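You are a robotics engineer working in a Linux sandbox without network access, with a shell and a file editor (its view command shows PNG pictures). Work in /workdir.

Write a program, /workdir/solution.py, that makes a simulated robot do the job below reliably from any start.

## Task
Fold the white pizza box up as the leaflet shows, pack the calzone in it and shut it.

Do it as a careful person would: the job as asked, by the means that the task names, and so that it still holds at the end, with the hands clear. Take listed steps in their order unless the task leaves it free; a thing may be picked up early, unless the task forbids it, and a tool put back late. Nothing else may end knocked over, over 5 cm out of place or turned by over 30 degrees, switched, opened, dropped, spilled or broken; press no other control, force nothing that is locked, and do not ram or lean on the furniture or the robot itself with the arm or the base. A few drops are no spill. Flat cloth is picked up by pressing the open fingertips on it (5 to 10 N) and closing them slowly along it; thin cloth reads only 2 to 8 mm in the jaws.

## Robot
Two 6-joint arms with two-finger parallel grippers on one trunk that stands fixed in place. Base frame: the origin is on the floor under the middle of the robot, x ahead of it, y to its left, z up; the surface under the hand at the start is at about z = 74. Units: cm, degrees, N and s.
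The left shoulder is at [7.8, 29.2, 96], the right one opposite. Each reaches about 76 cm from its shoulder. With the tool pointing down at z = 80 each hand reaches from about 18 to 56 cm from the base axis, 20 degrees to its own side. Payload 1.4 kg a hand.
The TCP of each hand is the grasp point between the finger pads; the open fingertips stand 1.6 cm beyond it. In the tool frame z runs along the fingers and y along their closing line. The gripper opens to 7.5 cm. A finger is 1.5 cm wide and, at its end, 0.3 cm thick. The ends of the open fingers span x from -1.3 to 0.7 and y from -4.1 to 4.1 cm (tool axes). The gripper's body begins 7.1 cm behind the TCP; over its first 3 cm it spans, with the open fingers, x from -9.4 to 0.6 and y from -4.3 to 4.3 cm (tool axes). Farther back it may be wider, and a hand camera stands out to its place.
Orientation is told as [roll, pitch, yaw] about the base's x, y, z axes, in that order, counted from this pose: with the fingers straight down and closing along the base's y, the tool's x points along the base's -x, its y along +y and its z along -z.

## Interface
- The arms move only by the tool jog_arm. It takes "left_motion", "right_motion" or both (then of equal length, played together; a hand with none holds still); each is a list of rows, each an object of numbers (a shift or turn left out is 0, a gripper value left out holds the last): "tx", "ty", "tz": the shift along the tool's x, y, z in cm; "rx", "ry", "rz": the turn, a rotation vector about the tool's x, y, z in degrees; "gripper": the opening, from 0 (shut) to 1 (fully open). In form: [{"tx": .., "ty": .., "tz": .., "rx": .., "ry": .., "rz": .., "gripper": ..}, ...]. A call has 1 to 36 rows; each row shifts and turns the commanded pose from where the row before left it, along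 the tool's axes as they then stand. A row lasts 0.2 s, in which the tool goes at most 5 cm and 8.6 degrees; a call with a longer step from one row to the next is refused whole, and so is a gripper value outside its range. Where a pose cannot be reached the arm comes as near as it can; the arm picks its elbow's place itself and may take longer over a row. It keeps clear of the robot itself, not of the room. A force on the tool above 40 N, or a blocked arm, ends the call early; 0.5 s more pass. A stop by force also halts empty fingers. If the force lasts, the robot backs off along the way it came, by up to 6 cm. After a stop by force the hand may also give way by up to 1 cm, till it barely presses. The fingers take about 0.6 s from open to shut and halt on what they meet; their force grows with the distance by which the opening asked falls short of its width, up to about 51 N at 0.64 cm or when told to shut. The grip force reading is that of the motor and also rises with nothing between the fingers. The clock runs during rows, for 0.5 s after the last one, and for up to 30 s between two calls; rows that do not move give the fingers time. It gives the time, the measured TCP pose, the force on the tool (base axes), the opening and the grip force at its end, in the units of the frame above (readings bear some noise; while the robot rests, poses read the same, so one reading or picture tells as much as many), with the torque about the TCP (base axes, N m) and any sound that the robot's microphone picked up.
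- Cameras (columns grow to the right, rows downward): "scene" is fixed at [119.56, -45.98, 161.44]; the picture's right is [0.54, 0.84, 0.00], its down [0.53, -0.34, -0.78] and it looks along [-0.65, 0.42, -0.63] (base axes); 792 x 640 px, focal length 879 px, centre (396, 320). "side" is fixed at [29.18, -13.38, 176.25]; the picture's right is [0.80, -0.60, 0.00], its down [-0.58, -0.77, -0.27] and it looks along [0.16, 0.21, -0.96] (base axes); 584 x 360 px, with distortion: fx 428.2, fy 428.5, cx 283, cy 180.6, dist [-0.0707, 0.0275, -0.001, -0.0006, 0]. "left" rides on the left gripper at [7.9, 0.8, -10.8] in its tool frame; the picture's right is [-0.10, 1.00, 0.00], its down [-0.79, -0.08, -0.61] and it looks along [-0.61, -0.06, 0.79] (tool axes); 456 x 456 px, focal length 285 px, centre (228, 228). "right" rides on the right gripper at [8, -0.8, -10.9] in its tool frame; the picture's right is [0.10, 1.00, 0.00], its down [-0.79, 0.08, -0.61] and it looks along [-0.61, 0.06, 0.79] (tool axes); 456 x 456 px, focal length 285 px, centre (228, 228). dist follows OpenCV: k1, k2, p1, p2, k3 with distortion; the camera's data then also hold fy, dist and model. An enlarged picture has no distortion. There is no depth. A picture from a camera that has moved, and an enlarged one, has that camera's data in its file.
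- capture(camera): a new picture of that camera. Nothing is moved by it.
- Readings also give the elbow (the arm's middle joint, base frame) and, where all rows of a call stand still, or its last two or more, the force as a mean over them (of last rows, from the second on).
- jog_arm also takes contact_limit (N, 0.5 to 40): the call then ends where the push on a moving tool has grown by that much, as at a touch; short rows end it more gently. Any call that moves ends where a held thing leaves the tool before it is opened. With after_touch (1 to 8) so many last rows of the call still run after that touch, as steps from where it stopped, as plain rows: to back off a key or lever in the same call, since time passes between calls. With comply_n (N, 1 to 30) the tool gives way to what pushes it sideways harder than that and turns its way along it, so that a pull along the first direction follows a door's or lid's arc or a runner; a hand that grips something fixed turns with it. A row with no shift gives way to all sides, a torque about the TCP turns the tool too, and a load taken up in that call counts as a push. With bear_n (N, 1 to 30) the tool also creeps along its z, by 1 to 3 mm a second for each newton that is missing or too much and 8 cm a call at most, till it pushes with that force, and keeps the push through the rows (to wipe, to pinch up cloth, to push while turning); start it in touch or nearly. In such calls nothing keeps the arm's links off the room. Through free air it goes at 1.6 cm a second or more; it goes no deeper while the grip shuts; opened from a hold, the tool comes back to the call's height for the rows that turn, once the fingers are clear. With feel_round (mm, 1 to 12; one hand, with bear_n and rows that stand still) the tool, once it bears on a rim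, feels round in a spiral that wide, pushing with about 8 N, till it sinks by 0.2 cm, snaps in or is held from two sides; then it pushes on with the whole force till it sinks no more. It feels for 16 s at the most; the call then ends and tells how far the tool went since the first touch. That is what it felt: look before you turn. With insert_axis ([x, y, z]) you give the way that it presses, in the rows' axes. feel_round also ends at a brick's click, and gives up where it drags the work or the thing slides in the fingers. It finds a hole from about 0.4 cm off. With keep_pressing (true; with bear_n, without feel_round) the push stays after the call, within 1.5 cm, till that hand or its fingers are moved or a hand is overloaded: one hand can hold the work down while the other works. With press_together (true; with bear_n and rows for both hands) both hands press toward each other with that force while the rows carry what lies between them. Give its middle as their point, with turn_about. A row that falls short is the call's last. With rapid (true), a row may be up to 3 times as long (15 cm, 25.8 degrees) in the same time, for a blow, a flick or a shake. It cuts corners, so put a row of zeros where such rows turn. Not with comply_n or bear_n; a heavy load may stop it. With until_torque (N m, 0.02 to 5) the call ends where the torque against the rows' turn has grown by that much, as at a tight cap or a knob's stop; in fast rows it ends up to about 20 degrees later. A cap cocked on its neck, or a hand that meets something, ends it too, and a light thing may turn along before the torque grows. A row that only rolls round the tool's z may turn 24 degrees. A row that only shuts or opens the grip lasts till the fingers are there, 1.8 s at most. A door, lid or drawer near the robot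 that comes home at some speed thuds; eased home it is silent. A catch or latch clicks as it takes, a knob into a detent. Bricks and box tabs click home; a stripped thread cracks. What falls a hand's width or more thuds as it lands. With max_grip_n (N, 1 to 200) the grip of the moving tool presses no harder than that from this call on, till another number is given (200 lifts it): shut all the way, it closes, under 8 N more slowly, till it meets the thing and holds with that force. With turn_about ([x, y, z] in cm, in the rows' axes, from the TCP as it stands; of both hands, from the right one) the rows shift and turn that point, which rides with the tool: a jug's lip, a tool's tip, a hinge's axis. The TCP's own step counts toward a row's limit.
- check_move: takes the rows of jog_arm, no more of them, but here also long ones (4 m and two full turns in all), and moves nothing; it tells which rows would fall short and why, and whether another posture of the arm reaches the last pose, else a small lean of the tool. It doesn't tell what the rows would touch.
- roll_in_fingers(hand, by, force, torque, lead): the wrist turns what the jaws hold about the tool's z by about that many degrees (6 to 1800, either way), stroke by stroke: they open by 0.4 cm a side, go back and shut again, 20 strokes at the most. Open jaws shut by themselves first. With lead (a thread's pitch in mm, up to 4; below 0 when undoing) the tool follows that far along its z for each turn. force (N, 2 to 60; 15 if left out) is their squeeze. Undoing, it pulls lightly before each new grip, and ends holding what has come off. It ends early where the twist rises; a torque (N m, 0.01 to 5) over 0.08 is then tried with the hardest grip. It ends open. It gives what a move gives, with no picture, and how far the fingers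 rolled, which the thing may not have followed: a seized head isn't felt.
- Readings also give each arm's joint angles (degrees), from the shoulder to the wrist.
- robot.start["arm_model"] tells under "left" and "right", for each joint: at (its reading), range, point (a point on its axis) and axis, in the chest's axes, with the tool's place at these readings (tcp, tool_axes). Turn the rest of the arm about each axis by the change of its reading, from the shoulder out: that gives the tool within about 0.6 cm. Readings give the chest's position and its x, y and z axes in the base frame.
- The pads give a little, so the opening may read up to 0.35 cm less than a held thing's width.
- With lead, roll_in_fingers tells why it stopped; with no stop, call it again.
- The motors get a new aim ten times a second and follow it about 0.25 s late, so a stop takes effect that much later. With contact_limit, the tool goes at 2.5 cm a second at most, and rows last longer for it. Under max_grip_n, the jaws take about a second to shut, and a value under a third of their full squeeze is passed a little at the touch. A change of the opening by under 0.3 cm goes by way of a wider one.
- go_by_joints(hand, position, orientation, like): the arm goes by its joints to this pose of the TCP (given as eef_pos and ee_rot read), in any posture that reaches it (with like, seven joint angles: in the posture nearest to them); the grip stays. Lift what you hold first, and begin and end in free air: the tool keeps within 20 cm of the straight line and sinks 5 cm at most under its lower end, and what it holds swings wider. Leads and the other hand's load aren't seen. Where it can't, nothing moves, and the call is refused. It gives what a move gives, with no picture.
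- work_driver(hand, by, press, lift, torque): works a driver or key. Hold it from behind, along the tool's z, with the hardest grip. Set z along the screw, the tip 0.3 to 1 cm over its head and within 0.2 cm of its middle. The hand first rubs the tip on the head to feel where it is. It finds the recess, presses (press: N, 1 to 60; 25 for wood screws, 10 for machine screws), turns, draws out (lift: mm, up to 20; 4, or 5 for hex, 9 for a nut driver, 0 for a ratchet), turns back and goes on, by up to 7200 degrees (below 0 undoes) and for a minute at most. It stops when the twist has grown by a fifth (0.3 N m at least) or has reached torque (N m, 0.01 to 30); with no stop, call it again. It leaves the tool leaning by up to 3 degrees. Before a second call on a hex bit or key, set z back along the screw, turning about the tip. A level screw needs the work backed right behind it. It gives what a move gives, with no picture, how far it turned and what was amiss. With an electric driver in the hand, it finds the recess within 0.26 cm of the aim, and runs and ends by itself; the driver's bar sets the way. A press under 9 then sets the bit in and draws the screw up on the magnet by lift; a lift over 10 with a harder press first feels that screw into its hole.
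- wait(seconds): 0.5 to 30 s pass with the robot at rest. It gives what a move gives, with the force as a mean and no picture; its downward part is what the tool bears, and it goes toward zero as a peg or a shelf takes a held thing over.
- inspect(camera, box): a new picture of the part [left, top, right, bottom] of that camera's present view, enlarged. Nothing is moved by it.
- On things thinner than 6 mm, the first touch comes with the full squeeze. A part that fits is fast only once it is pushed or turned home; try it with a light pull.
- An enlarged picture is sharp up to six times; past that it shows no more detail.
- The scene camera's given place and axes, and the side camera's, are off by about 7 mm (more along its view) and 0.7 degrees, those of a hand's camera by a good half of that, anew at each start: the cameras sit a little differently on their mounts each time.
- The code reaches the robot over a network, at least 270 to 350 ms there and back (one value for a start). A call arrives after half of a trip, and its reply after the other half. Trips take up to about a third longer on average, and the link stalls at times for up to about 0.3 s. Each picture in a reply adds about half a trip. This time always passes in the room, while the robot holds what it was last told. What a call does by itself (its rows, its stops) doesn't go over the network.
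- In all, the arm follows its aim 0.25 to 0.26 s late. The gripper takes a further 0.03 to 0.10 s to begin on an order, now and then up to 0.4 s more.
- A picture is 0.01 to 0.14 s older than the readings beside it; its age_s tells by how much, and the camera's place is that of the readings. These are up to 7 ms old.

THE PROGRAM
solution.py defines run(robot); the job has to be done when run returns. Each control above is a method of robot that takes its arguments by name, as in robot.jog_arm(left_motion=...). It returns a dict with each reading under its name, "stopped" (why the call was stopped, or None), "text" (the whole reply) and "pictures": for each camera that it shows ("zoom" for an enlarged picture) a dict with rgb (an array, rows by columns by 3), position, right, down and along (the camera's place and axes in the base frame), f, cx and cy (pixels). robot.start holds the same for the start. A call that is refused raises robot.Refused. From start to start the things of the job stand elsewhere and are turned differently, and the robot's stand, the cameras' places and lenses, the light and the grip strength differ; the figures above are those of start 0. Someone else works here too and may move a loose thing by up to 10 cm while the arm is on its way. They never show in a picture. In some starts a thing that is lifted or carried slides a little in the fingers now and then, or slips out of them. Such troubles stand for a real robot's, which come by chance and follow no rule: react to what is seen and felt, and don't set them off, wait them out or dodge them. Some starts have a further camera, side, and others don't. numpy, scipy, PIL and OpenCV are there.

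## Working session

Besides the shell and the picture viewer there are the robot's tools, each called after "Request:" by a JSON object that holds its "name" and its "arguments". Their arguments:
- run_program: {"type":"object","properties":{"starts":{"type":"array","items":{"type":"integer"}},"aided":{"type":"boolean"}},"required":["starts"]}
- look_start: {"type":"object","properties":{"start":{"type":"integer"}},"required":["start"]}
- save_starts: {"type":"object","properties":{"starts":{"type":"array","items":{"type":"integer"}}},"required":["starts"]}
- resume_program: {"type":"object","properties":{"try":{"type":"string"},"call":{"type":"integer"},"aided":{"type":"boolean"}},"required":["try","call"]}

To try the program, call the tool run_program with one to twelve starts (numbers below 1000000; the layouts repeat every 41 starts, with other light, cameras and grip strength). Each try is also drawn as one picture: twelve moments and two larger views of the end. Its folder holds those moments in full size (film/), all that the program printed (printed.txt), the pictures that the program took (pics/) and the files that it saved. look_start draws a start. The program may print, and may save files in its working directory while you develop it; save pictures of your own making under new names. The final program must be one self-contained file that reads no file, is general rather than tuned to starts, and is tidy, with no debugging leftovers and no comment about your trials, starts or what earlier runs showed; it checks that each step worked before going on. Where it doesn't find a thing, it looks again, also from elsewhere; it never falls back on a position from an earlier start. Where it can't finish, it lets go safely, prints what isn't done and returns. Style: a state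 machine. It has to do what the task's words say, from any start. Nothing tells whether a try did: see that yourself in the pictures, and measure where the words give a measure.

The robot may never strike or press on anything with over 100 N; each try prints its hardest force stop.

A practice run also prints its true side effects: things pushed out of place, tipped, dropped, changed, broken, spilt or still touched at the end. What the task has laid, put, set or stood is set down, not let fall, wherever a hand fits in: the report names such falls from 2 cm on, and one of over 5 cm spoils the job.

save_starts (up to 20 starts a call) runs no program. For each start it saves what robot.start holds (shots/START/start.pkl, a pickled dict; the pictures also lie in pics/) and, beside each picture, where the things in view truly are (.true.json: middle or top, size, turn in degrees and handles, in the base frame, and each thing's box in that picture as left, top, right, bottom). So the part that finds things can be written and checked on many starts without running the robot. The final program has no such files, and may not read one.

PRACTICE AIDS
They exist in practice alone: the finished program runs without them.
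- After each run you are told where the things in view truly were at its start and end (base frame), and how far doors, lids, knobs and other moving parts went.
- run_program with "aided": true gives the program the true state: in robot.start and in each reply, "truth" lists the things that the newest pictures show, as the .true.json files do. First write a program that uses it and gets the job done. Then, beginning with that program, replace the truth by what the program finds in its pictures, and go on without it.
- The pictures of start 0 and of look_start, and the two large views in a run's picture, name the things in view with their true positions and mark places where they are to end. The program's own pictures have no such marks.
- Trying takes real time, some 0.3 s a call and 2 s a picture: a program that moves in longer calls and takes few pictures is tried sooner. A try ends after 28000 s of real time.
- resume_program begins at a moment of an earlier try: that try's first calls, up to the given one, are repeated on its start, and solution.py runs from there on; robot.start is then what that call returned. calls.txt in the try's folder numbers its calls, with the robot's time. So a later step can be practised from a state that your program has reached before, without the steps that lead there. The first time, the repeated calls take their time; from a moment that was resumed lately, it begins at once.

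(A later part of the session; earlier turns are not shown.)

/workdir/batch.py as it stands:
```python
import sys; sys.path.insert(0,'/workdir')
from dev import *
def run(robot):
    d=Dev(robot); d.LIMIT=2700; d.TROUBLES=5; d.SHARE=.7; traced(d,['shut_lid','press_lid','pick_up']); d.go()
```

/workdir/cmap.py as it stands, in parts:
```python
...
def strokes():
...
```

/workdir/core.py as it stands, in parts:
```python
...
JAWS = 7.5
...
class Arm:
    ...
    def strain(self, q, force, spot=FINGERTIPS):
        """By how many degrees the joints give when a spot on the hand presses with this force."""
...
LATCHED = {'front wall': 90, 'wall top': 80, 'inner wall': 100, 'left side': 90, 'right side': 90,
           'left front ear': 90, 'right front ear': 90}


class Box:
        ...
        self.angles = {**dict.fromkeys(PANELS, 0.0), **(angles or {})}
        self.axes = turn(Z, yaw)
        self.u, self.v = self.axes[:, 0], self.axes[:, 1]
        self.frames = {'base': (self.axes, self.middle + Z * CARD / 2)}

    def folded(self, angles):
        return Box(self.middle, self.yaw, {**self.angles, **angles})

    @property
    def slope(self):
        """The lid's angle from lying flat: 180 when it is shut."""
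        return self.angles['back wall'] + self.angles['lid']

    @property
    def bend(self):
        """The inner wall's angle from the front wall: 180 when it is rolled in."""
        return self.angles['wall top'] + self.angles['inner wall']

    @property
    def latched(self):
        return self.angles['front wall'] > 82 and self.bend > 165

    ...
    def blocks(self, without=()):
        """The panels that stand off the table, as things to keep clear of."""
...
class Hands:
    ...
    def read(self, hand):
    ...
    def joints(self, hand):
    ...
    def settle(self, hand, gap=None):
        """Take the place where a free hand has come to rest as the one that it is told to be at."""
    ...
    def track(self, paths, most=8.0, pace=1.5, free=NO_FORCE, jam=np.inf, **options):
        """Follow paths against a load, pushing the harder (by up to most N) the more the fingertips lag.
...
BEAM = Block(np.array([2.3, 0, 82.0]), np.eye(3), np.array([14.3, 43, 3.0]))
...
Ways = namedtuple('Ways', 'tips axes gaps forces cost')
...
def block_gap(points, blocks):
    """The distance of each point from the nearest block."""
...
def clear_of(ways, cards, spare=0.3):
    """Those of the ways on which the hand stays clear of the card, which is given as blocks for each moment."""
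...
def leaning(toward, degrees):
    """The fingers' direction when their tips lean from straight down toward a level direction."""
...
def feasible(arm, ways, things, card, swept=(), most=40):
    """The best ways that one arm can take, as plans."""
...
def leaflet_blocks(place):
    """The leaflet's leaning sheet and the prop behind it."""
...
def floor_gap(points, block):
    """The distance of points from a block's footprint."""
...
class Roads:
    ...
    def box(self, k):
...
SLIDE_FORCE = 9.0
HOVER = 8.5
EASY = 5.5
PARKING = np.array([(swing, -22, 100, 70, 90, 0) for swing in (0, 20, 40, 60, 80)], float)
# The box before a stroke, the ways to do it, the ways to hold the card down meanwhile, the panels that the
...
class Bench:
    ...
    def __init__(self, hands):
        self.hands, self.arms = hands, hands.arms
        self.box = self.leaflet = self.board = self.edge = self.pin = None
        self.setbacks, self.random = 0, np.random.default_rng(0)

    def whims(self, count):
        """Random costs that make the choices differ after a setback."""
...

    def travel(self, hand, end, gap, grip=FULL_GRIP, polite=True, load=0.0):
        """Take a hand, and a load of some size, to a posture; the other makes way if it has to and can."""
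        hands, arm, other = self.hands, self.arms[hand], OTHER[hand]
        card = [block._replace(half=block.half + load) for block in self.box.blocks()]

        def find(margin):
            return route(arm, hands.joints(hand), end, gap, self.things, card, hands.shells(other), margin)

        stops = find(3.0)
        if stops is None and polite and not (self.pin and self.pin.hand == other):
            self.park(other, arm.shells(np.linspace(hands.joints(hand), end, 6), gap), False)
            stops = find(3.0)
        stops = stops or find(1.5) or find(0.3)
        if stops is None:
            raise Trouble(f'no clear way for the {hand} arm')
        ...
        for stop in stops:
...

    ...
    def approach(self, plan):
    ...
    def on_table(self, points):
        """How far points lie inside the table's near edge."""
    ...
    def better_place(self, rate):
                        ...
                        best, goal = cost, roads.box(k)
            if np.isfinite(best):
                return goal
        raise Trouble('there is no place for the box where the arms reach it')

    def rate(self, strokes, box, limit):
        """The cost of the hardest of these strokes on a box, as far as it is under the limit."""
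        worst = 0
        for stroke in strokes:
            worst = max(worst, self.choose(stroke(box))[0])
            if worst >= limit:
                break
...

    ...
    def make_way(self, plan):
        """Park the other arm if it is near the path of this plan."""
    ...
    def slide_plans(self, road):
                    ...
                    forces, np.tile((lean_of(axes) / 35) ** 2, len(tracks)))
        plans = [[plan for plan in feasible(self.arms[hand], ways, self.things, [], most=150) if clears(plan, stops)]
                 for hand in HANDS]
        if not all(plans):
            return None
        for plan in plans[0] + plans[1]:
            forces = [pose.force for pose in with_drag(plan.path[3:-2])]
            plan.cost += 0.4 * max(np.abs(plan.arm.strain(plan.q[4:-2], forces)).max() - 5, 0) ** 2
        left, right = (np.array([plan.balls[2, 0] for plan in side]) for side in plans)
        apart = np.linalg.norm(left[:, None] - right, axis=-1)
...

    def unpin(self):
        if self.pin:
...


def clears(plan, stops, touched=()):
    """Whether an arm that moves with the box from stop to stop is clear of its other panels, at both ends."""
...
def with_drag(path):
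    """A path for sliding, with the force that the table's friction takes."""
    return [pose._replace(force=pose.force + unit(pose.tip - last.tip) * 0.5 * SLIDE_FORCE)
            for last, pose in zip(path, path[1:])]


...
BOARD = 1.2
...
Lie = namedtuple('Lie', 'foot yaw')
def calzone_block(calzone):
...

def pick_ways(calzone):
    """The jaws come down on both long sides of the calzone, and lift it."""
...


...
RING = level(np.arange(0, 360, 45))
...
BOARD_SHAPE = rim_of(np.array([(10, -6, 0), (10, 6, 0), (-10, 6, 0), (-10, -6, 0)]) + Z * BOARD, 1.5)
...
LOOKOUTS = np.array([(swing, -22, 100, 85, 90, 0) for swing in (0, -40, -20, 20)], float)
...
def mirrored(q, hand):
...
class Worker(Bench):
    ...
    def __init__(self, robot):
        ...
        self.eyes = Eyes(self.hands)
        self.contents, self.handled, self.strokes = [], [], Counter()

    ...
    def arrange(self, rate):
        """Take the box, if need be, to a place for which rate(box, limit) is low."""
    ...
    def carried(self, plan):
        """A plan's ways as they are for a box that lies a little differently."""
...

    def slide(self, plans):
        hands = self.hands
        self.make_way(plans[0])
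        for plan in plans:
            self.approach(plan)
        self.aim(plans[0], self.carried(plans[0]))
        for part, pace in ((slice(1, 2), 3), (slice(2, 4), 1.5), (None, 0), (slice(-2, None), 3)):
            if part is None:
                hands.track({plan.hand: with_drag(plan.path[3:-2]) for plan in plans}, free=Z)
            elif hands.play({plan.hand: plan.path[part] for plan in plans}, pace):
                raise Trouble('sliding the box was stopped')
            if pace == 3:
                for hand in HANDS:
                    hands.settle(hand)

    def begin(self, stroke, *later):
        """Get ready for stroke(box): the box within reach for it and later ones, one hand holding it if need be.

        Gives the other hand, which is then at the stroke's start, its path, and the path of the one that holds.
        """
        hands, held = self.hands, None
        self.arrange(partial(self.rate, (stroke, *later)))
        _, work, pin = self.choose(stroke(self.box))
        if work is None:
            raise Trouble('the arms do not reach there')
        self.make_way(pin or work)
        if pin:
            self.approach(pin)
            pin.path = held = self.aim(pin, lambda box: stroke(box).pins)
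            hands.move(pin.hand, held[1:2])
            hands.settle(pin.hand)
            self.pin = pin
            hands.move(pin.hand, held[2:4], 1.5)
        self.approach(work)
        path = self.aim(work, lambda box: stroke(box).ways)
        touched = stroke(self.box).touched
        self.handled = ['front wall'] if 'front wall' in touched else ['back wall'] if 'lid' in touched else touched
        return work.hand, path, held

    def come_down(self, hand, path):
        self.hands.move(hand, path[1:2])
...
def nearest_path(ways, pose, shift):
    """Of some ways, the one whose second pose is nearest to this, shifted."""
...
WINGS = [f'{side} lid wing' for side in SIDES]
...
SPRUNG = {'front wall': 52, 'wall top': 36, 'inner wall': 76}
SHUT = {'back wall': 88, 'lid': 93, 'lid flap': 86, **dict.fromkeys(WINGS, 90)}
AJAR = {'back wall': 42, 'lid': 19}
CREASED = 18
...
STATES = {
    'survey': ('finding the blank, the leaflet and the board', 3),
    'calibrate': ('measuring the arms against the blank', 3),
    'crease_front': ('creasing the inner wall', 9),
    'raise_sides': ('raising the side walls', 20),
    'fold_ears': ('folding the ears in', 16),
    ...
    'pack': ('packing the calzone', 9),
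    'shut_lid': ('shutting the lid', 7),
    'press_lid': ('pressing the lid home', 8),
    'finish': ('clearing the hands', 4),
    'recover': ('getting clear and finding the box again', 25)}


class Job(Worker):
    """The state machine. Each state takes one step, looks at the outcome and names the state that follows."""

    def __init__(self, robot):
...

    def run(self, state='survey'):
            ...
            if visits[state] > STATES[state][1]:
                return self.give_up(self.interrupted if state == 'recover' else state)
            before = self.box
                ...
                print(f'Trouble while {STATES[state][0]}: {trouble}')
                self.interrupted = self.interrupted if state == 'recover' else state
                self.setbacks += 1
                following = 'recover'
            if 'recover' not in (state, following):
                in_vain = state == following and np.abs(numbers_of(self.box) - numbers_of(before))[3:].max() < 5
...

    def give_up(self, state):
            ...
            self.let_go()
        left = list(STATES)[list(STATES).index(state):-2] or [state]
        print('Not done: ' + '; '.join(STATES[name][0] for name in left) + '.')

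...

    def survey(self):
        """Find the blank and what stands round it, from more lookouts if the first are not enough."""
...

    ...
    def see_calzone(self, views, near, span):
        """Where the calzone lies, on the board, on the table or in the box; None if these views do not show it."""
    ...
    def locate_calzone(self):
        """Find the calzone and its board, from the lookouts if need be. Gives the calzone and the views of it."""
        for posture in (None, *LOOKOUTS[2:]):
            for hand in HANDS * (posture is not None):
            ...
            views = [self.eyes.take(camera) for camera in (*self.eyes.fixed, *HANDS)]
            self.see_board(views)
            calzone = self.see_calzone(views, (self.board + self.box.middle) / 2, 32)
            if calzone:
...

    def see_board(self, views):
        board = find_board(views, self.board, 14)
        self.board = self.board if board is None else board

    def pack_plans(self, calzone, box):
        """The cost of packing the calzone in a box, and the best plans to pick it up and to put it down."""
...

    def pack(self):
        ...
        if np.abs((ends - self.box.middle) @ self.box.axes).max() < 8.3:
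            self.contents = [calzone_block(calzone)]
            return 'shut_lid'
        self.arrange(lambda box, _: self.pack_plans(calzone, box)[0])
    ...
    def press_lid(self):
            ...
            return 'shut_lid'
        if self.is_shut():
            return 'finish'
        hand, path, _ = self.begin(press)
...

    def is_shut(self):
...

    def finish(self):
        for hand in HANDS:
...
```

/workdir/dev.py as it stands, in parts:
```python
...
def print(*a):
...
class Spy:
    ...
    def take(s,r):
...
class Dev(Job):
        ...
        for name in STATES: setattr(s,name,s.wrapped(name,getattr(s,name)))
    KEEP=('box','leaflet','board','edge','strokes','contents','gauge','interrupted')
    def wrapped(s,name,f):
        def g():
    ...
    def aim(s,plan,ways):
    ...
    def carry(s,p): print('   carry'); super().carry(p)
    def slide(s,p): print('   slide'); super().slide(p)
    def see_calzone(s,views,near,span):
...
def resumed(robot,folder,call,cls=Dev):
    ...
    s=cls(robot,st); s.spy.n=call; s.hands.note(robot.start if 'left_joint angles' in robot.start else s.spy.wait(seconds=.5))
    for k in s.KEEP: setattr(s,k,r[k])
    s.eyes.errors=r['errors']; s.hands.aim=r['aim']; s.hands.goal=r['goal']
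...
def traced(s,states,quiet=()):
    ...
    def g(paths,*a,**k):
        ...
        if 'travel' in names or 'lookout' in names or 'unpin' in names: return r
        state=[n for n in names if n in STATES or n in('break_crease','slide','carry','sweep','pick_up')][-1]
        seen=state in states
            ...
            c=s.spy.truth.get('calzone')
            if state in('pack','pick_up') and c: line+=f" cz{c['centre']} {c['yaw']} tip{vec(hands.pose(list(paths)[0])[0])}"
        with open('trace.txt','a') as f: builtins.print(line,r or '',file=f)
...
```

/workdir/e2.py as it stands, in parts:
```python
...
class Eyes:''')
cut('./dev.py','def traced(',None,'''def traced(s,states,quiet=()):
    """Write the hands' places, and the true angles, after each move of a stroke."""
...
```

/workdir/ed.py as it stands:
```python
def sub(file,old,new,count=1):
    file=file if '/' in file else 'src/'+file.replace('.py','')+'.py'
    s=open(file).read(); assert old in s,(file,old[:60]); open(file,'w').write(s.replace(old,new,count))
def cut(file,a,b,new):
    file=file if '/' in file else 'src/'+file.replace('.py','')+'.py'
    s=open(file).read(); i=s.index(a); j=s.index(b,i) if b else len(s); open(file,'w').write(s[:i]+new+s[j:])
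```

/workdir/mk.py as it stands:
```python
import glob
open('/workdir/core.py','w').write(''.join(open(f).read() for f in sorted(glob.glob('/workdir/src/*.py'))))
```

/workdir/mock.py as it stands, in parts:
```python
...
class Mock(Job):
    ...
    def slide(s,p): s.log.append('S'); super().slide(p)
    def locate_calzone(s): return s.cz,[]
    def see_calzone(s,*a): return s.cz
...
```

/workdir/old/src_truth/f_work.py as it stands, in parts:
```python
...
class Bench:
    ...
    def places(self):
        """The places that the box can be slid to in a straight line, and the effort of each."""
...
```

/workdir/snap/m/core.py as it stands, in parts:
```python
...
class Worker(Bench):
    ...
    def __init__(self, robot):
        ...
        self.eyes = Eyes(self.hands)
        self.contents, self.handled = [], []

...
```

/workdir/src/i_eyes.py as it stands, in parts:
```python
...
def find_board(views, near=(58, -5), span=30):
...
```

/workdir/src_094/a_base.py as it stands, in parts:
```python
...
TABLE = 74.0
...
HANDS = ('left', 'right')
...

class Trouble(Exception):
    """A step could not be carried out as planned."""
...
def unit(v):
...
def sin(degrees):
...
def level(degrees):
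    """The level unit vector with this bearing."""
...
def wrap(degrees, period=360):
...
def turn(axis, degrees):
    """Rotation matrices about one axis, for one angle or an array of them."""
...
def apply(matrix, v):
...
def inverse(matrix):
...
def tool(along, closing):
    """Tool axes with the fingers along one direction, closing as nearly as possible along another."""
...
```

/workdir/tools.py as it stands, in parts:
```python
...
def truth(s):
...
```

```bash
cd /workdir && cat > /tmp/p.py <<'EOF'
from ed import *
sub('a_base','class Trouble(Exception):','class Trouble(Exception):')
s=open('src/a_base.py').read()
i=s.index('class Trouble'); j=s.index('\n\n\n',i)
s=s[:j]+'\n\n\nclass Cramped(Trouble):\n    """The serving board leaves the box too little room."""'+s[j:]
open('src/a_base.py','w').write(s)
sub('f_work','EASY = 5.5\n','EASY, HARD = 5.5, 13\n')
sub('f_work',"self.box = self.leaflet = self.board = self.edge = self.pin = None","self.box = self.leaflet = self.board = self.home = self.edge = self.pin = None")
sub('f_work','''            if np.isfinite(best):
                return goal
''','''            if best > HARD and self.home is None and self.aside() is not None:
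                raise Cramped('the serving board is in the way')
            if np.isfinite(best):
                return goal
''')
sub('f_work','''    def unpin(self):''','''    def drag_plans(self, goal, box):
        """Plans to slide the serving board to a place, past a box; the best comes first."""
        way = way_to(self.board, goal, 7)
        rims = np.c_[way[:, :2], [TABLE] * len(way)][:, None] + BOARD_SHAPE.points @ inverse(turn(Z, way[:, 2]))
        things = leaflet_blocks(self.leaflet)
        room = np.minimum(self.on_table(rims), block_gap(rims - Z, things + box.blocks()))
        room = np.minimum(room, floor_gap(rims, BEAM)).min(1)
        if room.min() < min(room[0], 2):
            return []
        ways = drag_ways(way)
        ways = ways._replace(cost=ways.cost + self.whims(len(ways.cost)))
        plans = [plan for arm in self.arms.values() for plan in feasible(arm, ways, things, box.blocks(), most=20)]
        return sorted(map(with_strain, plans), key=lambda plan: plan.cost)

    def aside(self):
        """A place for the serving board that is out of the box's way but within easy reach, or None."""
        shifts = np.array([level(heading) * length for heading in range(0, 360, 20) for length in (12, 16, 20, 24)])
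        gains = sum(np.linalg.norm((self.board + shifts - place)[:, :2], axis=1) - np.linalg.norm((self.board - place)[:2])
                    for place in (self.box.middle, self.leaflet))
        for shift in shifts[np.argsort(-gains)][:(gains > 16).sum()]:
            goal = self.board + shift
            for plan in self.drag_plans(goal, self.box)[:1]:
                picks = feasible(plan.arm, pick_ways(Lie(np.r_[goal[:2], TABLE + BOARD], goal[2])), [], [], most=1)
                if picks and max(plan.cost, picks[0].cost) < 3:
                    return goal
        return None

    def unpin(self):''')
sub('f_work','''        for plan in plans[0] + plans[1]:
            forces = [pose.force for pose in with_drag(plan.path[3:-2])]
            plan.cost += 0.4 * max(np.abs(plan.arm.strain(plan.q[4:-2], forces)).max() - 5, 0) ** 2
''','')
sub('f_work','''        plans = [[plan for plan in feasible(self.arms[hand], ways, self.things, [], most=150) if clears(plan, stops)]
                 for hand in HANDS]''','''        plans = [[with_strain(plan) for plan in feasible(self.arms[hand], ways, self.things, [], most=150) if clears(plan, stops)]
                 for hand in HANDS]''')
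sub('f_work','''    return [pose._replace(force=pose.force + unit(pose.tip - last.tip) * 0.5 * SLIDE_FORCE)
            for last, pose in zip(path, path[1:])]
''','''    return [pose._replace(force=pose.force - unit(pose.tip - last.tip) * 0.5 * pose.force[2])
            for last, pose in zip(path, path[1:])]


def with_strain(plan):
    """A plan for sliding, with the cost of the strain that friction puts on the joints."""
    forces = [pose.force for pose in with_drag(plan.path[3:-2])]
    plan.cost += 0.4 * max(np.abs(plan.arm.strain(plan.q[4:-2], forces)).max() - 5, 0) ** 2
    return plan


def way_to(board, goal, count):
    """The serving board's places on its way to a goal."""
    return np.linspace(board, np.r_[goal[:2], board[2] + wrap(goal[2] - board[2], 180)], count)
''')
sub('g_folds','''def pick_ways(calzone):''','''def drag_ways(way):
    """Open fingertips press on the serving board, beside the calzone, and take it through these places."""
    x, y, heading, tilt = np.array(list(itertools.product(
        np.arange(-8, 8.1, 0.8), np.arange(-4.2, 4.3, 0.7), range(0, 360, 15), range(-40, 41, 10)))).T
    spots = np.c_[x, y, 0 * x]
    ends = spots + level(heading) * np.array([2.9, -2.9])[:, None, None]
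    spare = np.minimum(((10, 6) - np.abs(ends[..., :2])).min(-1), 2.8 * (np.hypot(ends[..., 0] / 6.2, ends[..., 1] / 2.8) - 1)).min(0)
    spots, heading, tilt, spare = (part[spare > 1.5] for part in (spots, heading, tilt, spare))
    stops = np.r_[way[[0] * 3], way, way[[-1] * 2]]
    turns = turn(Z, stops[:, 2])
    axes = turns @ tool(leaning(level(heading + 90), tilt), level(heading))[:, None]
    heights = TABLE + BOARD + np.r_[HOVER, 3, [0] * (len(way) + 2), HOVER] + 0.75 * np.abs(sin(tilt))[:, None]
    tips = stops * [1, 1, 0] + apply(turns, spots[:, None]) + Z * heights[..., None]
    forces = -Z * 12 * np.r_[0, 0, 0, [1] * len(way), 0, 0][:, None]
    ways = Ways(tips, axes, np.full(len(stops), 5.5), forces, (tilt / 35) ** 2 + np.maximum(2.3 - spare, 0))
    return clear_of(ways, [[calzone_block(Lie(np.r_[way[0, :2], TABLE + BOARD], way[0, 2]))]] * 3, 0)


def pick_ways(calzone):''')
cut('j_work','''    def slide(self, plans):''','    def begin(self','''    def slide(self, plans):
        self.make_way(plans[0])
        for plan in plans:
            self.approach(plan)
        self.aim(plans[0], self.carried(plans[0]))
        self.press_along({plan.hand: plan.path for plan in plans})

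    def press_along(self, paths):
        """The hands come down on something flat, slide it along their paths and go up again."""
        def play(part, pace):
            if self.hands.play({hand: path[part] for hand, path in paths.items()}, pace):
                raise Trouble('a hand was stopped while sliding')

        for part, pace in ((slice(1, 2), 3), (slice(2, 4), 1.5)):
            for hand in paths:
                self.hands.settle(hand)
            play(part, pace)
        self.hands.track({hand: with_drag(path[3:-2]) for hand, path in paths.items()}, free=Z)
        play(slice(-2, None), 3)
        for hand in paths:
            self.hands.settle(hand)

    def see_board(self, near=None, span=14):
        near = self.board if near is None else near
        points = np.r_[near[:2], TABLE] + RING * (span + 12)
        board = find_board([self.eyes.take(camera, points=points) for camera in (*self.eyes.fixed, *HANDS)], near, span)
        if board is None:
            raise Trouble('the serving board is not to be seen')
        self.board = board

    def drag(self, goal):
        """Slide the serving board to a place."""
        for plan in self.drag_plans(goal, self.box)[:1]:
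            self.make_way(plan)
            self.approach(plan)
            self.see_board()
            path = nearest_path(drag_ways(way_to(self.board, goal, 7)), plan.path[1], 0)
            self.press_along({plan.hand: path})
            self.board = goal
            return self.see_board(goal, 28)
        raise Trouble('no arm can slide the serving board')

''')
sub('k_job',"""    'shut_lid': ('shutting""","""    'return_board': ('putting the serving board back', 9),
    'shut_lid': ('shutting""")
sub('k_job',"""    'recover': ('getting""","""    'move_board': ('sliding the serving board aside', 3),
    'recover': ('getting""")
sub('k_job',"following = 'recover'\n","following = 'move_board' if isinstance(trouble, Cramped) else 'recover'\n")
sub('k_job',"self.interrupted = self.interrupted if state == 'recover' else state","self.interrupted = self.interrupted if state in ASIDES else state")
sub('k_job',"self.give_up(self.interrupted if state == 'recover' else state)","self.give_up(self.interrupted if state in ASIDES else state)")
sub('k_job',"list(STATES)[list(STATES).index(state):-2]","list(STATES)[list(STATES).index(state):-3]")
sub('k_job',"\n\nclass Job(","ASIDES = ('move_board', 'recover')\n\n\nclass Job(")
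sub('k_job','''    def survey(self):''','''    def move_board(self):
        """Make room for the box; the board is put back once the calzone is off it."""
        self.see_board()
        self.home, goal = self.board, self.aside()
        if goal is not None:
            self.drag(goal)
        return self.interrupted

    def return_board(self):
        if self.home is None:
            return 'shut_lid'
        self.see_board()
        if np.linalg.norm((self.board - self.home)[:2]) < 2.5 and abs(wrap(self.board[2] - self.home[2], 180)) < 12:
            return 'shut_lid'
        self.arrange(lambda box, _: min([plan.cost for plan in self.drag_plans(self.home, box)] + [np.inf]))
        self.drag(self.home)
        return 'return_board'

    def survey(self):''')
sub('k_job','''            self.contents = [calzone_block(calzone)]
            return 'shut_lid\'''','''            self.contents = [calzone_block(calzone)]
            return 'return_board\'''')
cut('k_job',"    def see_board(self, views):","    def pack_plans","")
sub('k_job',"            self.see_board(views)\n","            board = find_board(views, self.board, 14)\n            self.board = self.board if board is None else board\n")
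sub('./mock.py',"    def locate_calzone(s)","    def see_board(s,*a): pass\n    def drag(s,g):\n        s.log.append(f'DRAG{g.round()}'); super().drag(g)\n        if s.cz.foot[2]>75: s.cz=Lie(np.r_[g[:2],TABLE+BOARD],g[2])\n    def locate_calzone(s)")
sub('./dev.py',"KEEP=('box',","KEEP=('home','box',")
sub('./dev.py',"setattr(s,k,r[k])","setattr(s,k,r.get(k))")
EOF
PYTHONPATH=. python3 /tmp/p.py; grep -n 'RING\b' src/*.py | head -3; sed -n 76,90p src/i_eyes.py; cat mockA.txt | sed -e 's/ [a-z]*:[0-5]\b//g' | cut -c1-200; python3 mk.py; timeout 500 python3 mock.py 3 | cut -c1-900
```

```text
src/h_see.py:10:RING = level(np.arange(0, 360, 45))
src/h_see.py:118:        rings = RING @ inverse(tool(sights, self.axes[:, 1]))
src/j_work.py:187:        points = np.r_[near[:2], TABLE] + RING * (span + 12)
    def take(self, camera, blocks=(), points=None):
        """A new picture; of a fixed camera, the part round these points."""
        robot, hands = self.hands.robot, self.hands
        if camera in HANDS:
            picture = hands.note(robot.capture(camera=camera))['pictures'][camera]
        else:
            whole = self.fixed[camera]
            size = np.array(whole.rgb.shape[1::-1])
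            pixels = np.array([(0, 0), size]) if points is None else whole.project(points).clip(0, size)
            half = size * np.clip((np.ptp(pixels, axis=0) / size).max() / 2 + 0.02, 0.1, 0.5)
            middle = np.clip((pixels.min(0) + pixels.max(0)) / 2, half, size - half)
            part = np.r_[middle - half, middle + half].round().astype(int).tolist()
            picture = hands.note(robot.inspect(camera=camera, box=part))['pictures']['zoom']
        return self.view_of(camera, picture, blocks)

0 cpu 20 sim 990 calls 407 [29,15,58 0s] S rs:6 rs:8 [39,-9,-2 2s] Cl Cr [35,-7,-18 3s] Cr [37,-5,22 0s] Cr pick <DONE>
1 cpu 27 sim 1064 calls 449 [33,7,51 1s] S [39,13,51 0s] S [35,19,83 3s] Cl [47,11,91 3s] Cl [35,11,-169 6s] Cl Cl [33,25,-149 1s] Cl pick <DONE>
2 cpu 21 sim 987 calls 408 [44,5,28 2s] S [38,5,40 0s] Cl [32,-3,16 2s] Cl [38,-9,-8 3s] Cr [38,-9,16 0s] Cr pick <DONE>
4 cpu 48 sim 1141 calls 478 [49,29,-37 1s] S [41,15,-45 5s] S S [47,15,-33 5s] Cl [47,15,31 2s] Cl [41,1,-25 5s] Cl [39,-7,-25 3s] Cl [65,3,43 2s] Cl [65,3,63 0s] Cl [53,5,87 3s] Cl pick [45,7,155 8s]
5 cpu 27 sim 1032 calls 425 [35,7,58 0s] S [37,-5,34 1s] Cr [31,-7,10 1s] Cl [43,-19,10 2s] Cr [29,-7,2 1s] Cr [41,-19,2 1s] Cr [51,-3,50 4s] Cr [45,-23,26 1s] Cr [43,-17,14 1s] Cr pick <DONE>
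3 cpu 38 sim 1032 calls 437 iw:2 <raising the side walls: the serving board is in the way> DRAG[ 72. -29. 169.] [38,2,50 0s] S ls:0 ls:1 rs:0 [38,-4,38 1s] Cr rs:1 ls:1 rs:2 [32,-4,14 1s] Cl rs:2 [44,-18,22 4s] Cr ls:3 ls:0 rs:0 [28,-2,6 2s] Cr fw:1 [34,-4,18 0s] Cr lf:1 lf:2 [52,-8,50 0s] Cr llw:1 llw:1 rlw:0 rlw:2 bw:1 pick [70,4,90 2s] Cr <putting the serving board back: the arms cannot move the box from there> bw:1 [70,2,86 1s] <putting the serving board back: the arms cannot move the box from there> bw:1 [66,4,90 1s] Cr Cl DRAG[ 53. -13. 169.] <shutting the lid: there is no place for the box where the arms reach it> bw:inf <shutting the lid: there is no place for the box where the arms reach it> bw:inf <shutting the lid: there is no place for the box where the arms reach it>
```

```bash
cd /workdir && cat > /tmp/p.py <<'EOF'
from ed import *
cut('f_work','    def drag_plans(self, goal, box):','    def aside(self)','''    def board_passes(self, goal, box):
        """Whether the serving board can be slid straight to a place, past a box."""
        way = way_to(self.board, goal)
        rims = np.c_[way[:, :2], [TABLE] * len(way)][:, None] + (BOARD_SHAPE.points - Z) @ inverse(turn(Z, way[:, 2]))
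        room = np.min([self.on_table(rims), block_gap(rims, leaflet_blocks(self.leaflet) + box.blocks()),
                       floor_gap(rims, BEAM)], (0, 2))
        return room.min() >= min(room[0], 2)

    def drag_plans(self, goal):
        """Plans to slide the serving board to a place; the best comes first."""
        if not self.board_passes(goal, self.box):
            return []
        ways = drag_ways(way_to(self.board, goal))
        ways = ways._replace(cost=ways.cost + self.whims(len(ways.cost)))
        plans = [plan for arm in self.arms.values()
                 for plan in feasible(arm, ways, leaflet_blocks(self.leaflet), self.box.blocks(), most=20)]
        return sorted(map(with_strain, plans), key=lambda plan: plan.cost)

''')
sub('f_work','self.drag_plans(goal, self.box)[:1]','self.drag_plans(goal)[:1]')
sub('f_work','def way_to(board, goal, count):','def way_to(board, goal):')
sub('f_work','180)], count)','180)], 7)')
sub('j_work','self.drag_plans(goal, self.box)[:1]','self.drag_plans(goal)[:1]')
sub('j_work','way_to(self.board, goal, 7)','way_to(self.board, goal)')
sub('f_work','''        worst = 0
''','''        if self.contents and self.home is not None and not self.board_passes(self.home, box.folded(SHUT)):
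            return np.inf
        worst = 0
''')
sub('f_work','''as far as it is under the limit."""
''','''as far as it is under the limit.

        Once it is packed, the box has to keep out of the serving board's way home.
        """
''')
sub('f_work',"self.setbacks, self.random = 0, np.random.default_rng(0)","self.contents, self.setbacks, self.random = [], 0, np.random.default_rng(0)")
sub('j_work',"self.contents, self.handled, self.strokes = [], [], Counter()","self.handled, self.strokes = [], Counter()")
sub('k_job',"""SHUT = {'back wall': 88, 'lid': 93, 'lid flap': 86, **dict.fromkeys(WINGS, 90)}\n""","")
sub('c_box',"""'left front ear': 90, 'right front ear': 90}\n""","""'left front ear': 90, 'right front ear': 90}\nSHUT = {'back wall': 88, 'lid': 93, 'lid flap': 86, 'left lid wing': 90, 'right lid wing': 90}\n""")
sub('k_job',"""    'return_board': ('putting the serving board back', 9),\n""","")
sub('k_job',"""    'finish': (""","""    'return_board': ('putting the serving board back', 7),\n    'finish': (""")
cut('k_job',"    def return_board(self):","    def survey(","")
sub('k_job',"            return 'return_board'","            return 'shut_lid'")
sub('k_job',"""        if self.is_shut():
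            return 'finish'""","""        if self.is_shut():
            return 'return_board'""")
sub('k_job',"    def finish(self):",'''    def return_board(self):
        if self.home is None:
            return 'finish'
        self.see_board()
        if np.linalg.norm((self.board - self.home)[:2]) < 2.5 and abs(wrap(self.board[2] - self.home[2], 180)) < 12:
            return 'finish'
        self.drag(self.home)
        return 'return_board'

    def finish(self):''')
sub('k_job',"the board is put back once the calzone is off it.","the board is put back at the end.")
sub('./mock.py',"f.r=","f.r=") if 0 else None
EOF
PYTHONPATH=. python3 /tmp/p.py; python3 mk.py; (timeout 500 python3 mock.py 3 > m1.txt 2>&1 &) ; timeout 500 python3 mock.py 10 | cut -c1-1000; sleep 20; cut -c1-900 m1.txt; cat mockA.txt | tail -n +6 | sed -e 's/ [a-z]*:[0-5]\b//g' | cut -c1-250
```

```text
10 cpu 25 sim 1082 calls 449 iw:4 ls:2 ls:1 rs:0 rs:2 <folding the ears in: the serving board is in the way> DRAG[  65.  -17. -128.] [37,4,54 1s] Cr ls:1 rs:2 [35,-6,-2 1s] Cl rs:2 [41,-12,-2 1s] Cr ls:2 ls:0 rs:0 [35,-6,-2 1s] Cr fw:0 lf:0 lf:1 llw:2 [41,-12,-2 2s] Cr llw:2 [43,-12,22 0s] Cr rlw:0 rlw:1 bw:0 pick [33,14,170 1s] Cr Cr bw:3 DRAG[  47.   -1. -128.] bw:3 <DONE>
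3 cpu 27 sim 1090 calls 468 iw:2 <raising the side walls: the serving board is in the way> DRAG[ 72. -29. 169.] [38,2,50 0s] S ls:0 ls:1 rs:0 [38,-4,38 1s] Cr rs:1 ls:1 rs:2 [32,-4,14 1s] Cl rs:2 [44,-18,22 4s] Cr ls:3 ls:0 rs:0 [28,-2,6 2s] Cr fw:1 [34,-4,18 0s] Cr lf:1 lf:2 [52,-8,50 0s] Cr llw:1 llw:1 rlw:0 rlw:2 bw:1 pick [32,4,10 1s] Cl bw:3 DRAG[ 53. -13. 169.] bw:3 <DONE>
6 cpu 31 sim 1037 calls 441 [33,7,55 0s] S [33,13,67 0s] S [45,9,83 3s] Cl [35,5,3 3s] Cl Cl [41,5,15 1s] Cl [53,5,39 3s] Cl [53,7,67 1s] Cl pick [39,-1,23 3s] Cl <DONE>
7 cpu 28 sim 1048 calls 429 [34,10,54 0s] S [40,10,42 0s] S [36,16,74 1s] Cl [42,14,86 3s] Cl [34,2,10 2s] Cl [46,2,34 1s] Cr [54,4,54 2s] Cr pick [38,2,22 3s] Cr <DONE>
8 cpu 23 sim 996 calls 415 [38,8,36 0s] S [34,-10,-8 2s] Cl [34,-10,-32 2s] Cr [40,-10,-20 1s] Cr [34,-10,-8 0s] Cr [40,-16,-8 2s] Cr [40,-16,16 0s] Cr pick <DONE>
9 cpu 43 sim 1194 calls 487 [51,24,3 0s] S [51,22,47 1s] S [49,16,59 0s] Cl [45,12,23 3s] Cl [45,16,-33 2s] Cl [45,16,-9 0s] Cl [39,-10,-21 4s] Cl [41,14,-21 1s] Cl [41,2,-21 7s] Cl [45,2,27 1s] Cl [55,8,47 1s] Cl pick [43,2,7 6s] Cl <DONE>
```

```bash
cd /workdir && cat > /tmp/p.py <<'EOF'
from ed import *
sub('j_work',"self.handled, self.strokes = [], Counter()","self.handled = []")
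sub('f_work',"self.contents, self.setbacks, self.random = [], 0, np.random.default_rng(0)","self.contents, self.strokes = [], Counter()\n        self.setbacks, self.random = 0, np.random.default_rng(0)")
sub('f_work',"if best > HARD and self.home is None and self.aside() is not None:","if best > HARD and self.aside() is not None:")
sub('f_work','''within easy reach, or None."""
''','''within easy reach, or None."""
        if self.strokes['board'] > 2 or self.displacement > 8:
            return None
''')
sub('f_work','''    def travel(self''','''    @property
    def displacement(self):
        """How far the serving board is from where it stood before it was slid aside."""
        return 0 if self.home is None else np.linalg.norm((self.board - self.home)[:2])

    def travel(self''')
cut('j_work','    def see_board(self','    def begin(self','''    def glances(self):
        """Pictures from all cameras: first as the arms stand, then from one lookout after the other."""
        for posture in (None, *LOOKOUTS[2:]):
            for hand in HANDS * (posture is not None):
                self.travel(hand, mirrored(posture, hand), JAWS)
            yield [self.eyes.take(camera) for camera in (*self.eyes.fixed, *HANDS)]

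    def see_board(self, views, span=14):
        """Find the serving board near its last place. Tells whether these views show it."""
        board = find_board(views, self.board, span)
        self.board = self.board if board is None else board
        return board is not None

    def locate_board(self):
        if not any(self.see_board(views, 28) for views in self.glances()):
            raise Trouble('the serving board is not to be seen')

    def drag(self, goal):
        """Slide the serving board to a place."""
        plans, was = self.drag_plans(goal), self.board
        if not plans:
            raise Trouble('no arm can slide the serving board')
        plan = plans[0]
        self.make_way(plan)
        self.approach(plan)
        if not self.see_board(next(self.glances())) or np.linalg.norm((self.board - was)[:2]) > 2.5:
            raise Trouble('the serving board is not as it was')
        self.press_along({plan.hand: nearest_path(drag_ways(way_to(self.board, goal)), plan.path[1], 0)})
        self.board = goal

''')
cut('k_job','''        self.see_board()
        self.home, goal''','    def survey(','''        self.locate_board()
        self.home = self.board if self.home is None else self.home
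        goal = self.aside()
        if goal is None:
            return self.interrupted
        self.strokes['board'] += 1
        self.drag(goal)
        return 'move_board'

''')
sub('k_job',"'sliding the serving board aside', 3)","'sliding the serving board aside', 9)")
sub('k_job','''        self.see_board()
        if np.linalg.norm((self.board - self.home)[:2]) < 2.5 and''','''        self.locate_board()
        if self.displacement < 2.5 and''')
cut('k_job',"        for posture in (None, *LOOKOUTS[2:]):","            calzone = self.see_calzone(views, (self.board","        for views in self.glances():\n            self.see_board(views)\n")
sub('./mock.py',"    def see_board(s,*a): pass\n","    def see_board(s,*a): return True\n")
sub('./dev.py',"    def slide(s,p)","    def see_board(s,*a):\n        r=super().see_board(*a); print('   board',r,s.board,s.spy.truth.get('calzone',{}).get('centre')); return r\n    def drag(s,g): print('   drag',g); super().drag(g)\n    def slide(s,p)")
sub('./dev.py',"'sweep','pick_up')","'sweep','pick_up','drag')")
sub('./dev.py',"if state in('pack','pick_up') and c","if state in('pack','pick_up','drag') and c")
open('mkb.py','w').write('''import sys
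dev=open('dev.py').read().replace('from core import *\\nimport core\\n','').replace('core.print=print\\n','')
head,rest=dev.split('import builtins',1)
open('solution.py','w').write(head+open('core.py').read()+'\\nimport builtins'+rest+open('batch.py').read().split('from dev import *')[1])
''')
sub('./batch.py',"['shut_lid','press_lid','pick_up']","['pick_up','drag']")
sub('./batch.py',"TROUBLES=5","TROUBLES=6")
EOF
PYTHONPATH=. python3 /tmp/p.py; python3 mk.py; python3 mkb.py; python3 -c "import solution"; timeout 500 python3 mock.py 10 | sed -e 's/ [a-z]*:[0-5]\b//g'| cut -c1-1000; cat mockA.txt | tail -n +10 | sed -e 's/ [a-z]*:[0-5]\b//g' | cut -c1-250
```

```text
10 cpu 25 sim 1082 calls 449 <folding the ears in: the serving board is in the way> DRAG[  65.  -17. -128.] [37,4,54 1s] Cr [35,-6,-2 1s] Cl [41,-12,-2 1s] Cr [35,-6,-2 1s] Cr [41,-12,-2 2s] Cr [43,-12,22 0s] Cr pick [33,14,170 1s] Cr Cr DRAG[  47.   -1. -128.] <DONE>
11 cpu 24 sim 1001 calls 429 [45,9,-33 1s] S [39,9,3 2s] Cl [39,3,-9 1s] Cl [57,5,27 1s] Cl [51,5,39 0s] Cl pick [43,-3,19 6s] Cr <DONE>
12 cpu 23 sim 1031 calls 424 [34,14,33 0s] S [34,14,57 2s] S [42,-10,5 1s] Cr [36,-6,-3 1s] Cr [44,-14,5 2s] Cr [40,-2,25 0s] Cr pick <DONE>
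13 cpu 22 sim 1007 calls 421 [37,16,38 1s] S [31,10,10 2s] Cl [37,0,-10 1s] Cl [37,6,2 1s] Cl [43,0,2 4s] Cl [43,-12,26 0s] Cr pick <DONE>
```

Request:
{"name": "run_program", "arguments": {"starts": [290,297,262,255,287,291,295,302,304,305,307,315], "aided": true}}

```text
start 290: the program ran to its end; ended at 98 s after 42 calls; force stops 0; side effects: none; picture: runs/103_start290/film.png
truly, at the start (base frame, cm): white pizza box middle [31.5, 11.8, 74.1], turned 38.0 degrees; calzone middle [53.4, -13.2, 76.7], turned 169.0 degrees; white pizza box inside top [31.4, 12.0, 74.3], turned 38.0 degrees; white pizza box back wall middle [24.2, 21.2, 74.1], turned to -0.0 degrees (shut 90.0, open 0.0); white pizza box right back ear middle [33.2, 28.1, 74.1], turned to 0.0 degrees (shut 90.0, open 0.0); white pizza box right side middle [40.4, 18.8, 74.1], turned to 0.0 degrees (shut 90.0, open 0.0); white pizza box left back ear middle [15.4, 14.1, 74.1], turned to 0.0 degrees (shut 90.0, open 0.0); white pizza box left side middle [22.6, 4.9, 74.1], turned to 0.0 degrees (shut 90.0, open 0.0); white pizza box lid middle [17.3, 30.1, 74.1], turned to 0.0 degrees (shut 90.0, open 0.0); pizza box leaflet middle [44.5, 38.6, 87.3], turned -61.0 degrees; white pizza box front wall middle [38.8, 2.5, 74.1], turned to -0.0 degrees (shut 90.0, open 0.0); white pizza box right lid wing middle [25.1, 36.7, 74.1], turned to 0.0 degrees (shut 90.0, open 0.0); white pizza box left lid wing middle [9.0, 24.0, 74.1], turned to 0.0 degrees (shut 90.0, open 0.0); white pizza box right front ear middle [47.7, 9.5, 74.1], turned to -0.0 degrees (shut 90.0, open 0.0); white pizza box wall top middle [40.6, 0.2, 74.1], turned to -0.0 degrees (shut 90.0, open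 0.0); white pizza box left front ear middle [29.8, -4.4, 74.1], turned to -0.0 degrees (shut 90.0, open 0.0)
truly, at the end (base frame, cm): white pizza box middle [31.5, 11.8, 74.1], turned 38.0 degrees; calzone middle [53.4, -13.2, 76.7], turned 169.0 degrees; white pizza box inside top [31.4, 12.0, 74.3], turned 38.0 degrees; white pizza box back wall middle [24.2, 21.2, 74.1], turned to -0.0 degrees (shut 90.0, open 0.0); white pizza box right lid wing middle [25.1, 36.7, 74.1], turned to 0.0 degrees (shut 90.0, open 0.0); white pizza box lid middle [17.3, 30.1, 74.1], turned to 0.0 degrees (shut 90.0, open 0.0); white pizza box right back ear middle [33.2, 28.1, 74.1], turned to 0.0 degrees (shut 90.0, open 0.0); white pizza box lid flap middle [10.6, 38.6, 74.1], turned to 0.0 degrees (shut 90.0, open 0.0); white pizza box right side middle [40.4, 18.8, 74.1], turned to 0.0 degrees (shut 90.0, open 0.0); white pizza box left back ear middle [15.4, 14.1, 74.1], turned to 0.0 degrees (shut 90.0, open 0.0); white pizza box left side middle [22.6, 4.9, 74.1], turned to 0.0 degrees (shut 90.0, open 0.0); white pizza box left lid wing middle [9.0, 24.0, 74.1], turned to 0.0 degrees (shut 90.0, open 0.0); pizza box leaflet middle [44.5, 38.6, 87.3], turned -61.0 degrees; white pizza box front wall middle [38.8, 2.5, 74.1], turned to -0.0 degrees (shut 90.0, open 0.0); white pizza box right front ear middle [47.7, 9.5, 74.1], turned to -0.0 degrees (shut 90.0, open 0.0); white pizza box wall top middle [40.6, 0.2, 74.1], turned to -0.0 degrees (shut 90.0, open 0.0)
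truly, parts that move: white pizza box back wall turns from 90 (shut) to 0 (open) degrees: -0 at the start, -0 to -0 on the way, -0 at the end; white pizza box right back ear turns from 90 (shut) to 0 (open) degrees: 0 at the start, 0 to 0 on the way, 0 at the end; white pizza box right side turns from 90 (shut) to 0 (open) degrees: 0 at the start, 0 to 0 on the way, 0 at the end; white pizza box left back ear turns from 90 (shut) to 0 (open) degrees: 0 at the start, 0 to 0 on the way, 0 at the end; white pizza box left side turns from 90 (shut) to 0 (open) degrees: 0 at the start, 0 to 0 on the way, 0 at the end; white pizza box lid turns from 90 (shut) to 0 (open) degrees: 0 at the start, 0 to 0 on the way, 0 at the end; white pizza box front wall turns from 90 (shut) to 0 (open) degrees: -0 at the start, -0 to -0 on the way, -0 at the end; white pizza box right lid wing turns from 90 (shut) to 0 (open) degrees: 0 at the start, 0 to 0 on the way, 0 at the end

start 297: the program ran to its end; ended at 101 s after 39 calls; force stops 0; side effects: none; picture: runs/103_start297/film.png
truly, at the start (base frame, cm): white pizza box middle [26.8, 20.2, 74.1], turned 74.0 degrees; calzone middle [47.1, -1.3, 76.7], turned -128.0 degrees; white pizza box inside top [26.6, 20.2, 74.3], turned 74.0 degrees; white pizza box right side middle [29.9, 31.0, 74.1], turned to -0.0 degrees (shut 90.0, open 0.0); pizza box leaflet middle [48.2, 41.5, 87.3], turned -45.0 degrees; white pizza box right front ear middle [41.2, 27.7, 74.1], turned to -0.0 degrees (shut 90.0, open 0.0); white pizza box right back ear middle [18.7, 34.3, 74.1], turned to 0.0 degrees (shut 90.0, open 0.0); white pizza box front wall middle [38.1, 16.9, 74.1], turned to -0.0 degrees (shut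 90.0, open 0.0); white pizza box back wall middle [15.4, 23.5, 74.1], turned to -0.0 degrees (shut 90.0, open 0.0); white pizza box wall top middle [41.0, 16.0, 74.1], turned to -0.0 degrees (shut 90.0, open 0.0); white pizza box inner wall middle [43.8, 15.2, 74.1], turned to -0.0 degrees (shut 90.0, open 0.0); white pizza box left side middle [23.6, 9.3, 74.1], turned to 0.0 degrees (shut 90.0, open 0.0); white pizza box right lid wing middle [7.1, 36.6, 74.1], turned to 0.0 degrees (shut 90.0, open 0.0); white pizza box left front ear middle [34.9, 6.0, 74.1], turned to -0.0 degrees (shut 90.0, open 0.0); white pizza box left back ear middle [12.3, 12.6, 74.1], turned to 0.0 degrees (shut 90.0, open 0.0); white pizza box lid middle [4.6, 26.6, 74.1], turned to -0.0 degrees (shut 90.0, open 0.0)
truly, at the end (base frame, cm): white pizza box middle [26.8, 20.2, 74.1], turned 74.0 degrees; calzone middle [47.1, -1.3, 76.7], turned -128.0 degrees; white pizza box inside top [26.6, 20.2, 74.3], turned 74.0 degrees; white pizza box right lid wing middle [7.1, 36.6, 74.1], turned to 0.0 degrees (shut 90.0, open 0.0); white pizza box left side middle [23.6, 9.3, 74.1], turned to 0.0 degrees (shut 90.0, open 0.0); white pizza box left front ear middle [34.9, 6.0, 74.1], turned to -0.0 degrees (shut 90.0, open 0.0); white pizza box right back ear middle [18.7, 34.3, 74.1], turned to 0.0 degrees (shut 90.0, open 0.0); white pizza box lid middle [4.6, 26.6, 74.1], turned to -0.0 degrees (shut 90.0, open 0.0); white pizza box back wall middle [15.4, 23.5, 74.1], turned to -0.0 degrees (shut 90.0, open 0.0); white pizza box left back ear middle [12.3, 12.6, 74.1], turned to 0.0 degrees (shut 90.0, open 0.0); serving board middle [47.1, -1.3, 74.6], turned 142.0 degrees; white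 pizza box front wall middle [38.1, 16.9, 74.1], turned to -0.0 degrees (shut 90.0, open 0.0); white pizza box wall top middle [41.0, 16.0, 74.1], turned to -0.0 degrees (shut 90.0, open 0.0); white pizza box right side middle [29.9, 31.0, 74.1], turned to -0.0 degrees (shut 90.0, open 0.0); white pizza box inner wall middle [43.8, 15.2, 74.1], turned to -0.0 degrees (shut 90.0, open 0.0); white pizza box right front ear middle [41.2, 27.7, 74.1], turned to -0.0 degrees (shut 90.0, open 0.0)
truly, parts that move: white pizza box right side turns from 90 (shut) to 0 (open) degrees: -0 at the start, -0 to -0 on the way, -0 at the end; white pizza box right front ear turns from 90 (shut) to 0 (open) degrees: -0 at the start, -0 to -0 on the way, -0 at the end; white pizza box right back ear turns from 90 (shut) to 0 (open) degrees: 0 at the start, 0 to 0 on the way, 0 at the end; white pizza box front wall turns from 90 (shut) to 0 (open) degrees: -0 at the start, -0 to -0 on the way, -0 at the end; white pizza box back wall turns from 90 (shut) to 0 (open) degrees: -0 at the start, -0 to -0 on the way, -0 at the end; white pizza box wall top turns from 90 (shut) to 0 (open) degrees: -0 at the start, -0 to -0 on the way, -0 at the end; white pizza box inner wall turns from 90 (shut) to 0 (open) degrees: -0 at the start, -0 to -0 on the way, -0 at the end; white pizza box left side turns from 90 (shut) to 0 (open) degrees: 0 at the start, 0 to 0 on the way, 0 at the end

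start 262: the program ran to its end; ended at 107 s after 41 calls; force stops 0; side effects: none; picture: runs/103_start262/film.png
truly, at the start (base frame, cm): white pizza box middle [35.1, 16.4, 74.1], turned -17.0 degrees; calzone middle [54.6, -19.5, 76.7], turned 132.0 degrees; white pizza box inside top [35.2, 16.6, 74.3], turned -17.0 degrees; white pizza box back wall middle [38.6, 27.7, 74.1], turned to -0.0 degrees (shut 90.0, open 0.0); white pizza box left side middle [24.3, 19.8, 74.1], turned to 0.0 degrees (shut 90.0, open 0.0); white pizza box left back ear middle [27.8, 31.0, 74.1], turned to 0.0 degrees (shut 90.0, open 0.0); white pizza box right side middle [45.9, 13.1, 74.1], turned to 0.0 degrees (shut 90.0, open 0.0); white pizza box front wall middle [31.6, 5.1, 74.1], turned to -0.0 degrees (shut 90.0, open 0.0); white pizza box right back ear middle [49.4, 24.3, 74.1], turned to 0.0 degrees (shut 90.0, open 0.0); white pizza box left front ear middle [20.8, 8.5, 74.1], turned to -0.0 degrees (shut 90.0, open 0.0); white pizza box wall top middle [30.7, 2.3, 74.1], turned to -0.0 degrees (shut 90.0, open 0.0); white pizza box lid middle [42.0, 38.5, 74.1], turned to 0.0 degrees (shut 90.0, open 0.0); white pizza box left lid wing middle [32.2, 41.9, 74.1], turned to 0.0 degrees (shut 90.0, open 0.0); white pizza box right front ear middle [42.4, 1.8, 74.1], turned to -0.0 degrees (shut 90.0, open 0.0); white pizza box inner wall middle [29.8, -0.5, 74.1], turned to -0.0 degrees (shut 90.0, open 0.0); white pizza box right lid wing middle [51.9, 35.8, 74.1], turned to 0.0 degrees (shut 90.0, open 0.0)
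truly, at the end (base frame, cm): white pizza box middle [35.1, 16.4, 74.1], turned -17.0 degrees; calzone middle [54.6, -19.5, 76.7], turned 132.0 degrees; white pizza box inside top [35.2, 16.6, 74.3], turned -17.0 degrees; white pizza box left front ear middle [20.8, 8.5, 74.1], turned to -0.0 degrees (shut 90.0, open 0.0); white pizza box wall top middle [30.7, 2.3, 74.1], turned to -0.0 degrees (shut 90.0, open 0.0); white pizza box inner wall middle [29.8, -0.5, 74.1], turned to -0.0 degrees (shut 90.0, open 0.0); white pizza box front wall middle [31.6, 5.1, 74.1], turned to -0.0 degrees (shut 90.0, open 0.0); white pizza box left side middle [24.3, 19.8, 74.1], turned to 0.0 degrees (shut 90.0, open 0.0); white pizza box right front ear middle [42.4, 1.8, 74.1], turned to -0.0 degrees (shut 90.0, open 0.0); white pizza box left back ear middle [27.8, 31.0, 74.1], turned to 0.0 degrees (shut 90.0, open 0.0); white pizza box right side middle [45.9, 13.1, 74.1], turned to 0.0 degrees (shut 90.0, open 0.0); white pizza box back wall middle [38.6, 27.7, 74.1], turned to -0.0 degrees (shut 90.0, open 0.0); white pizza box left lid wing middle [32.2, 41.9, 74.1], turned to 0.0 degrees (shut 90.0, open 0.0); white pizza box lid middle [42.0, 38.5, 74.1], turned to 0.0 degrees (shut 90.0, open 0.0); white pizza box right back ear middle [49.4, 24.3, 74.1], turned to 0.0 degrees (shut 90.0, open 0.0); white pizza box right lid wing middle [51.9, 35.8, 74.1], turned to 0.0 degrees (shut 90.0, open 0.0)
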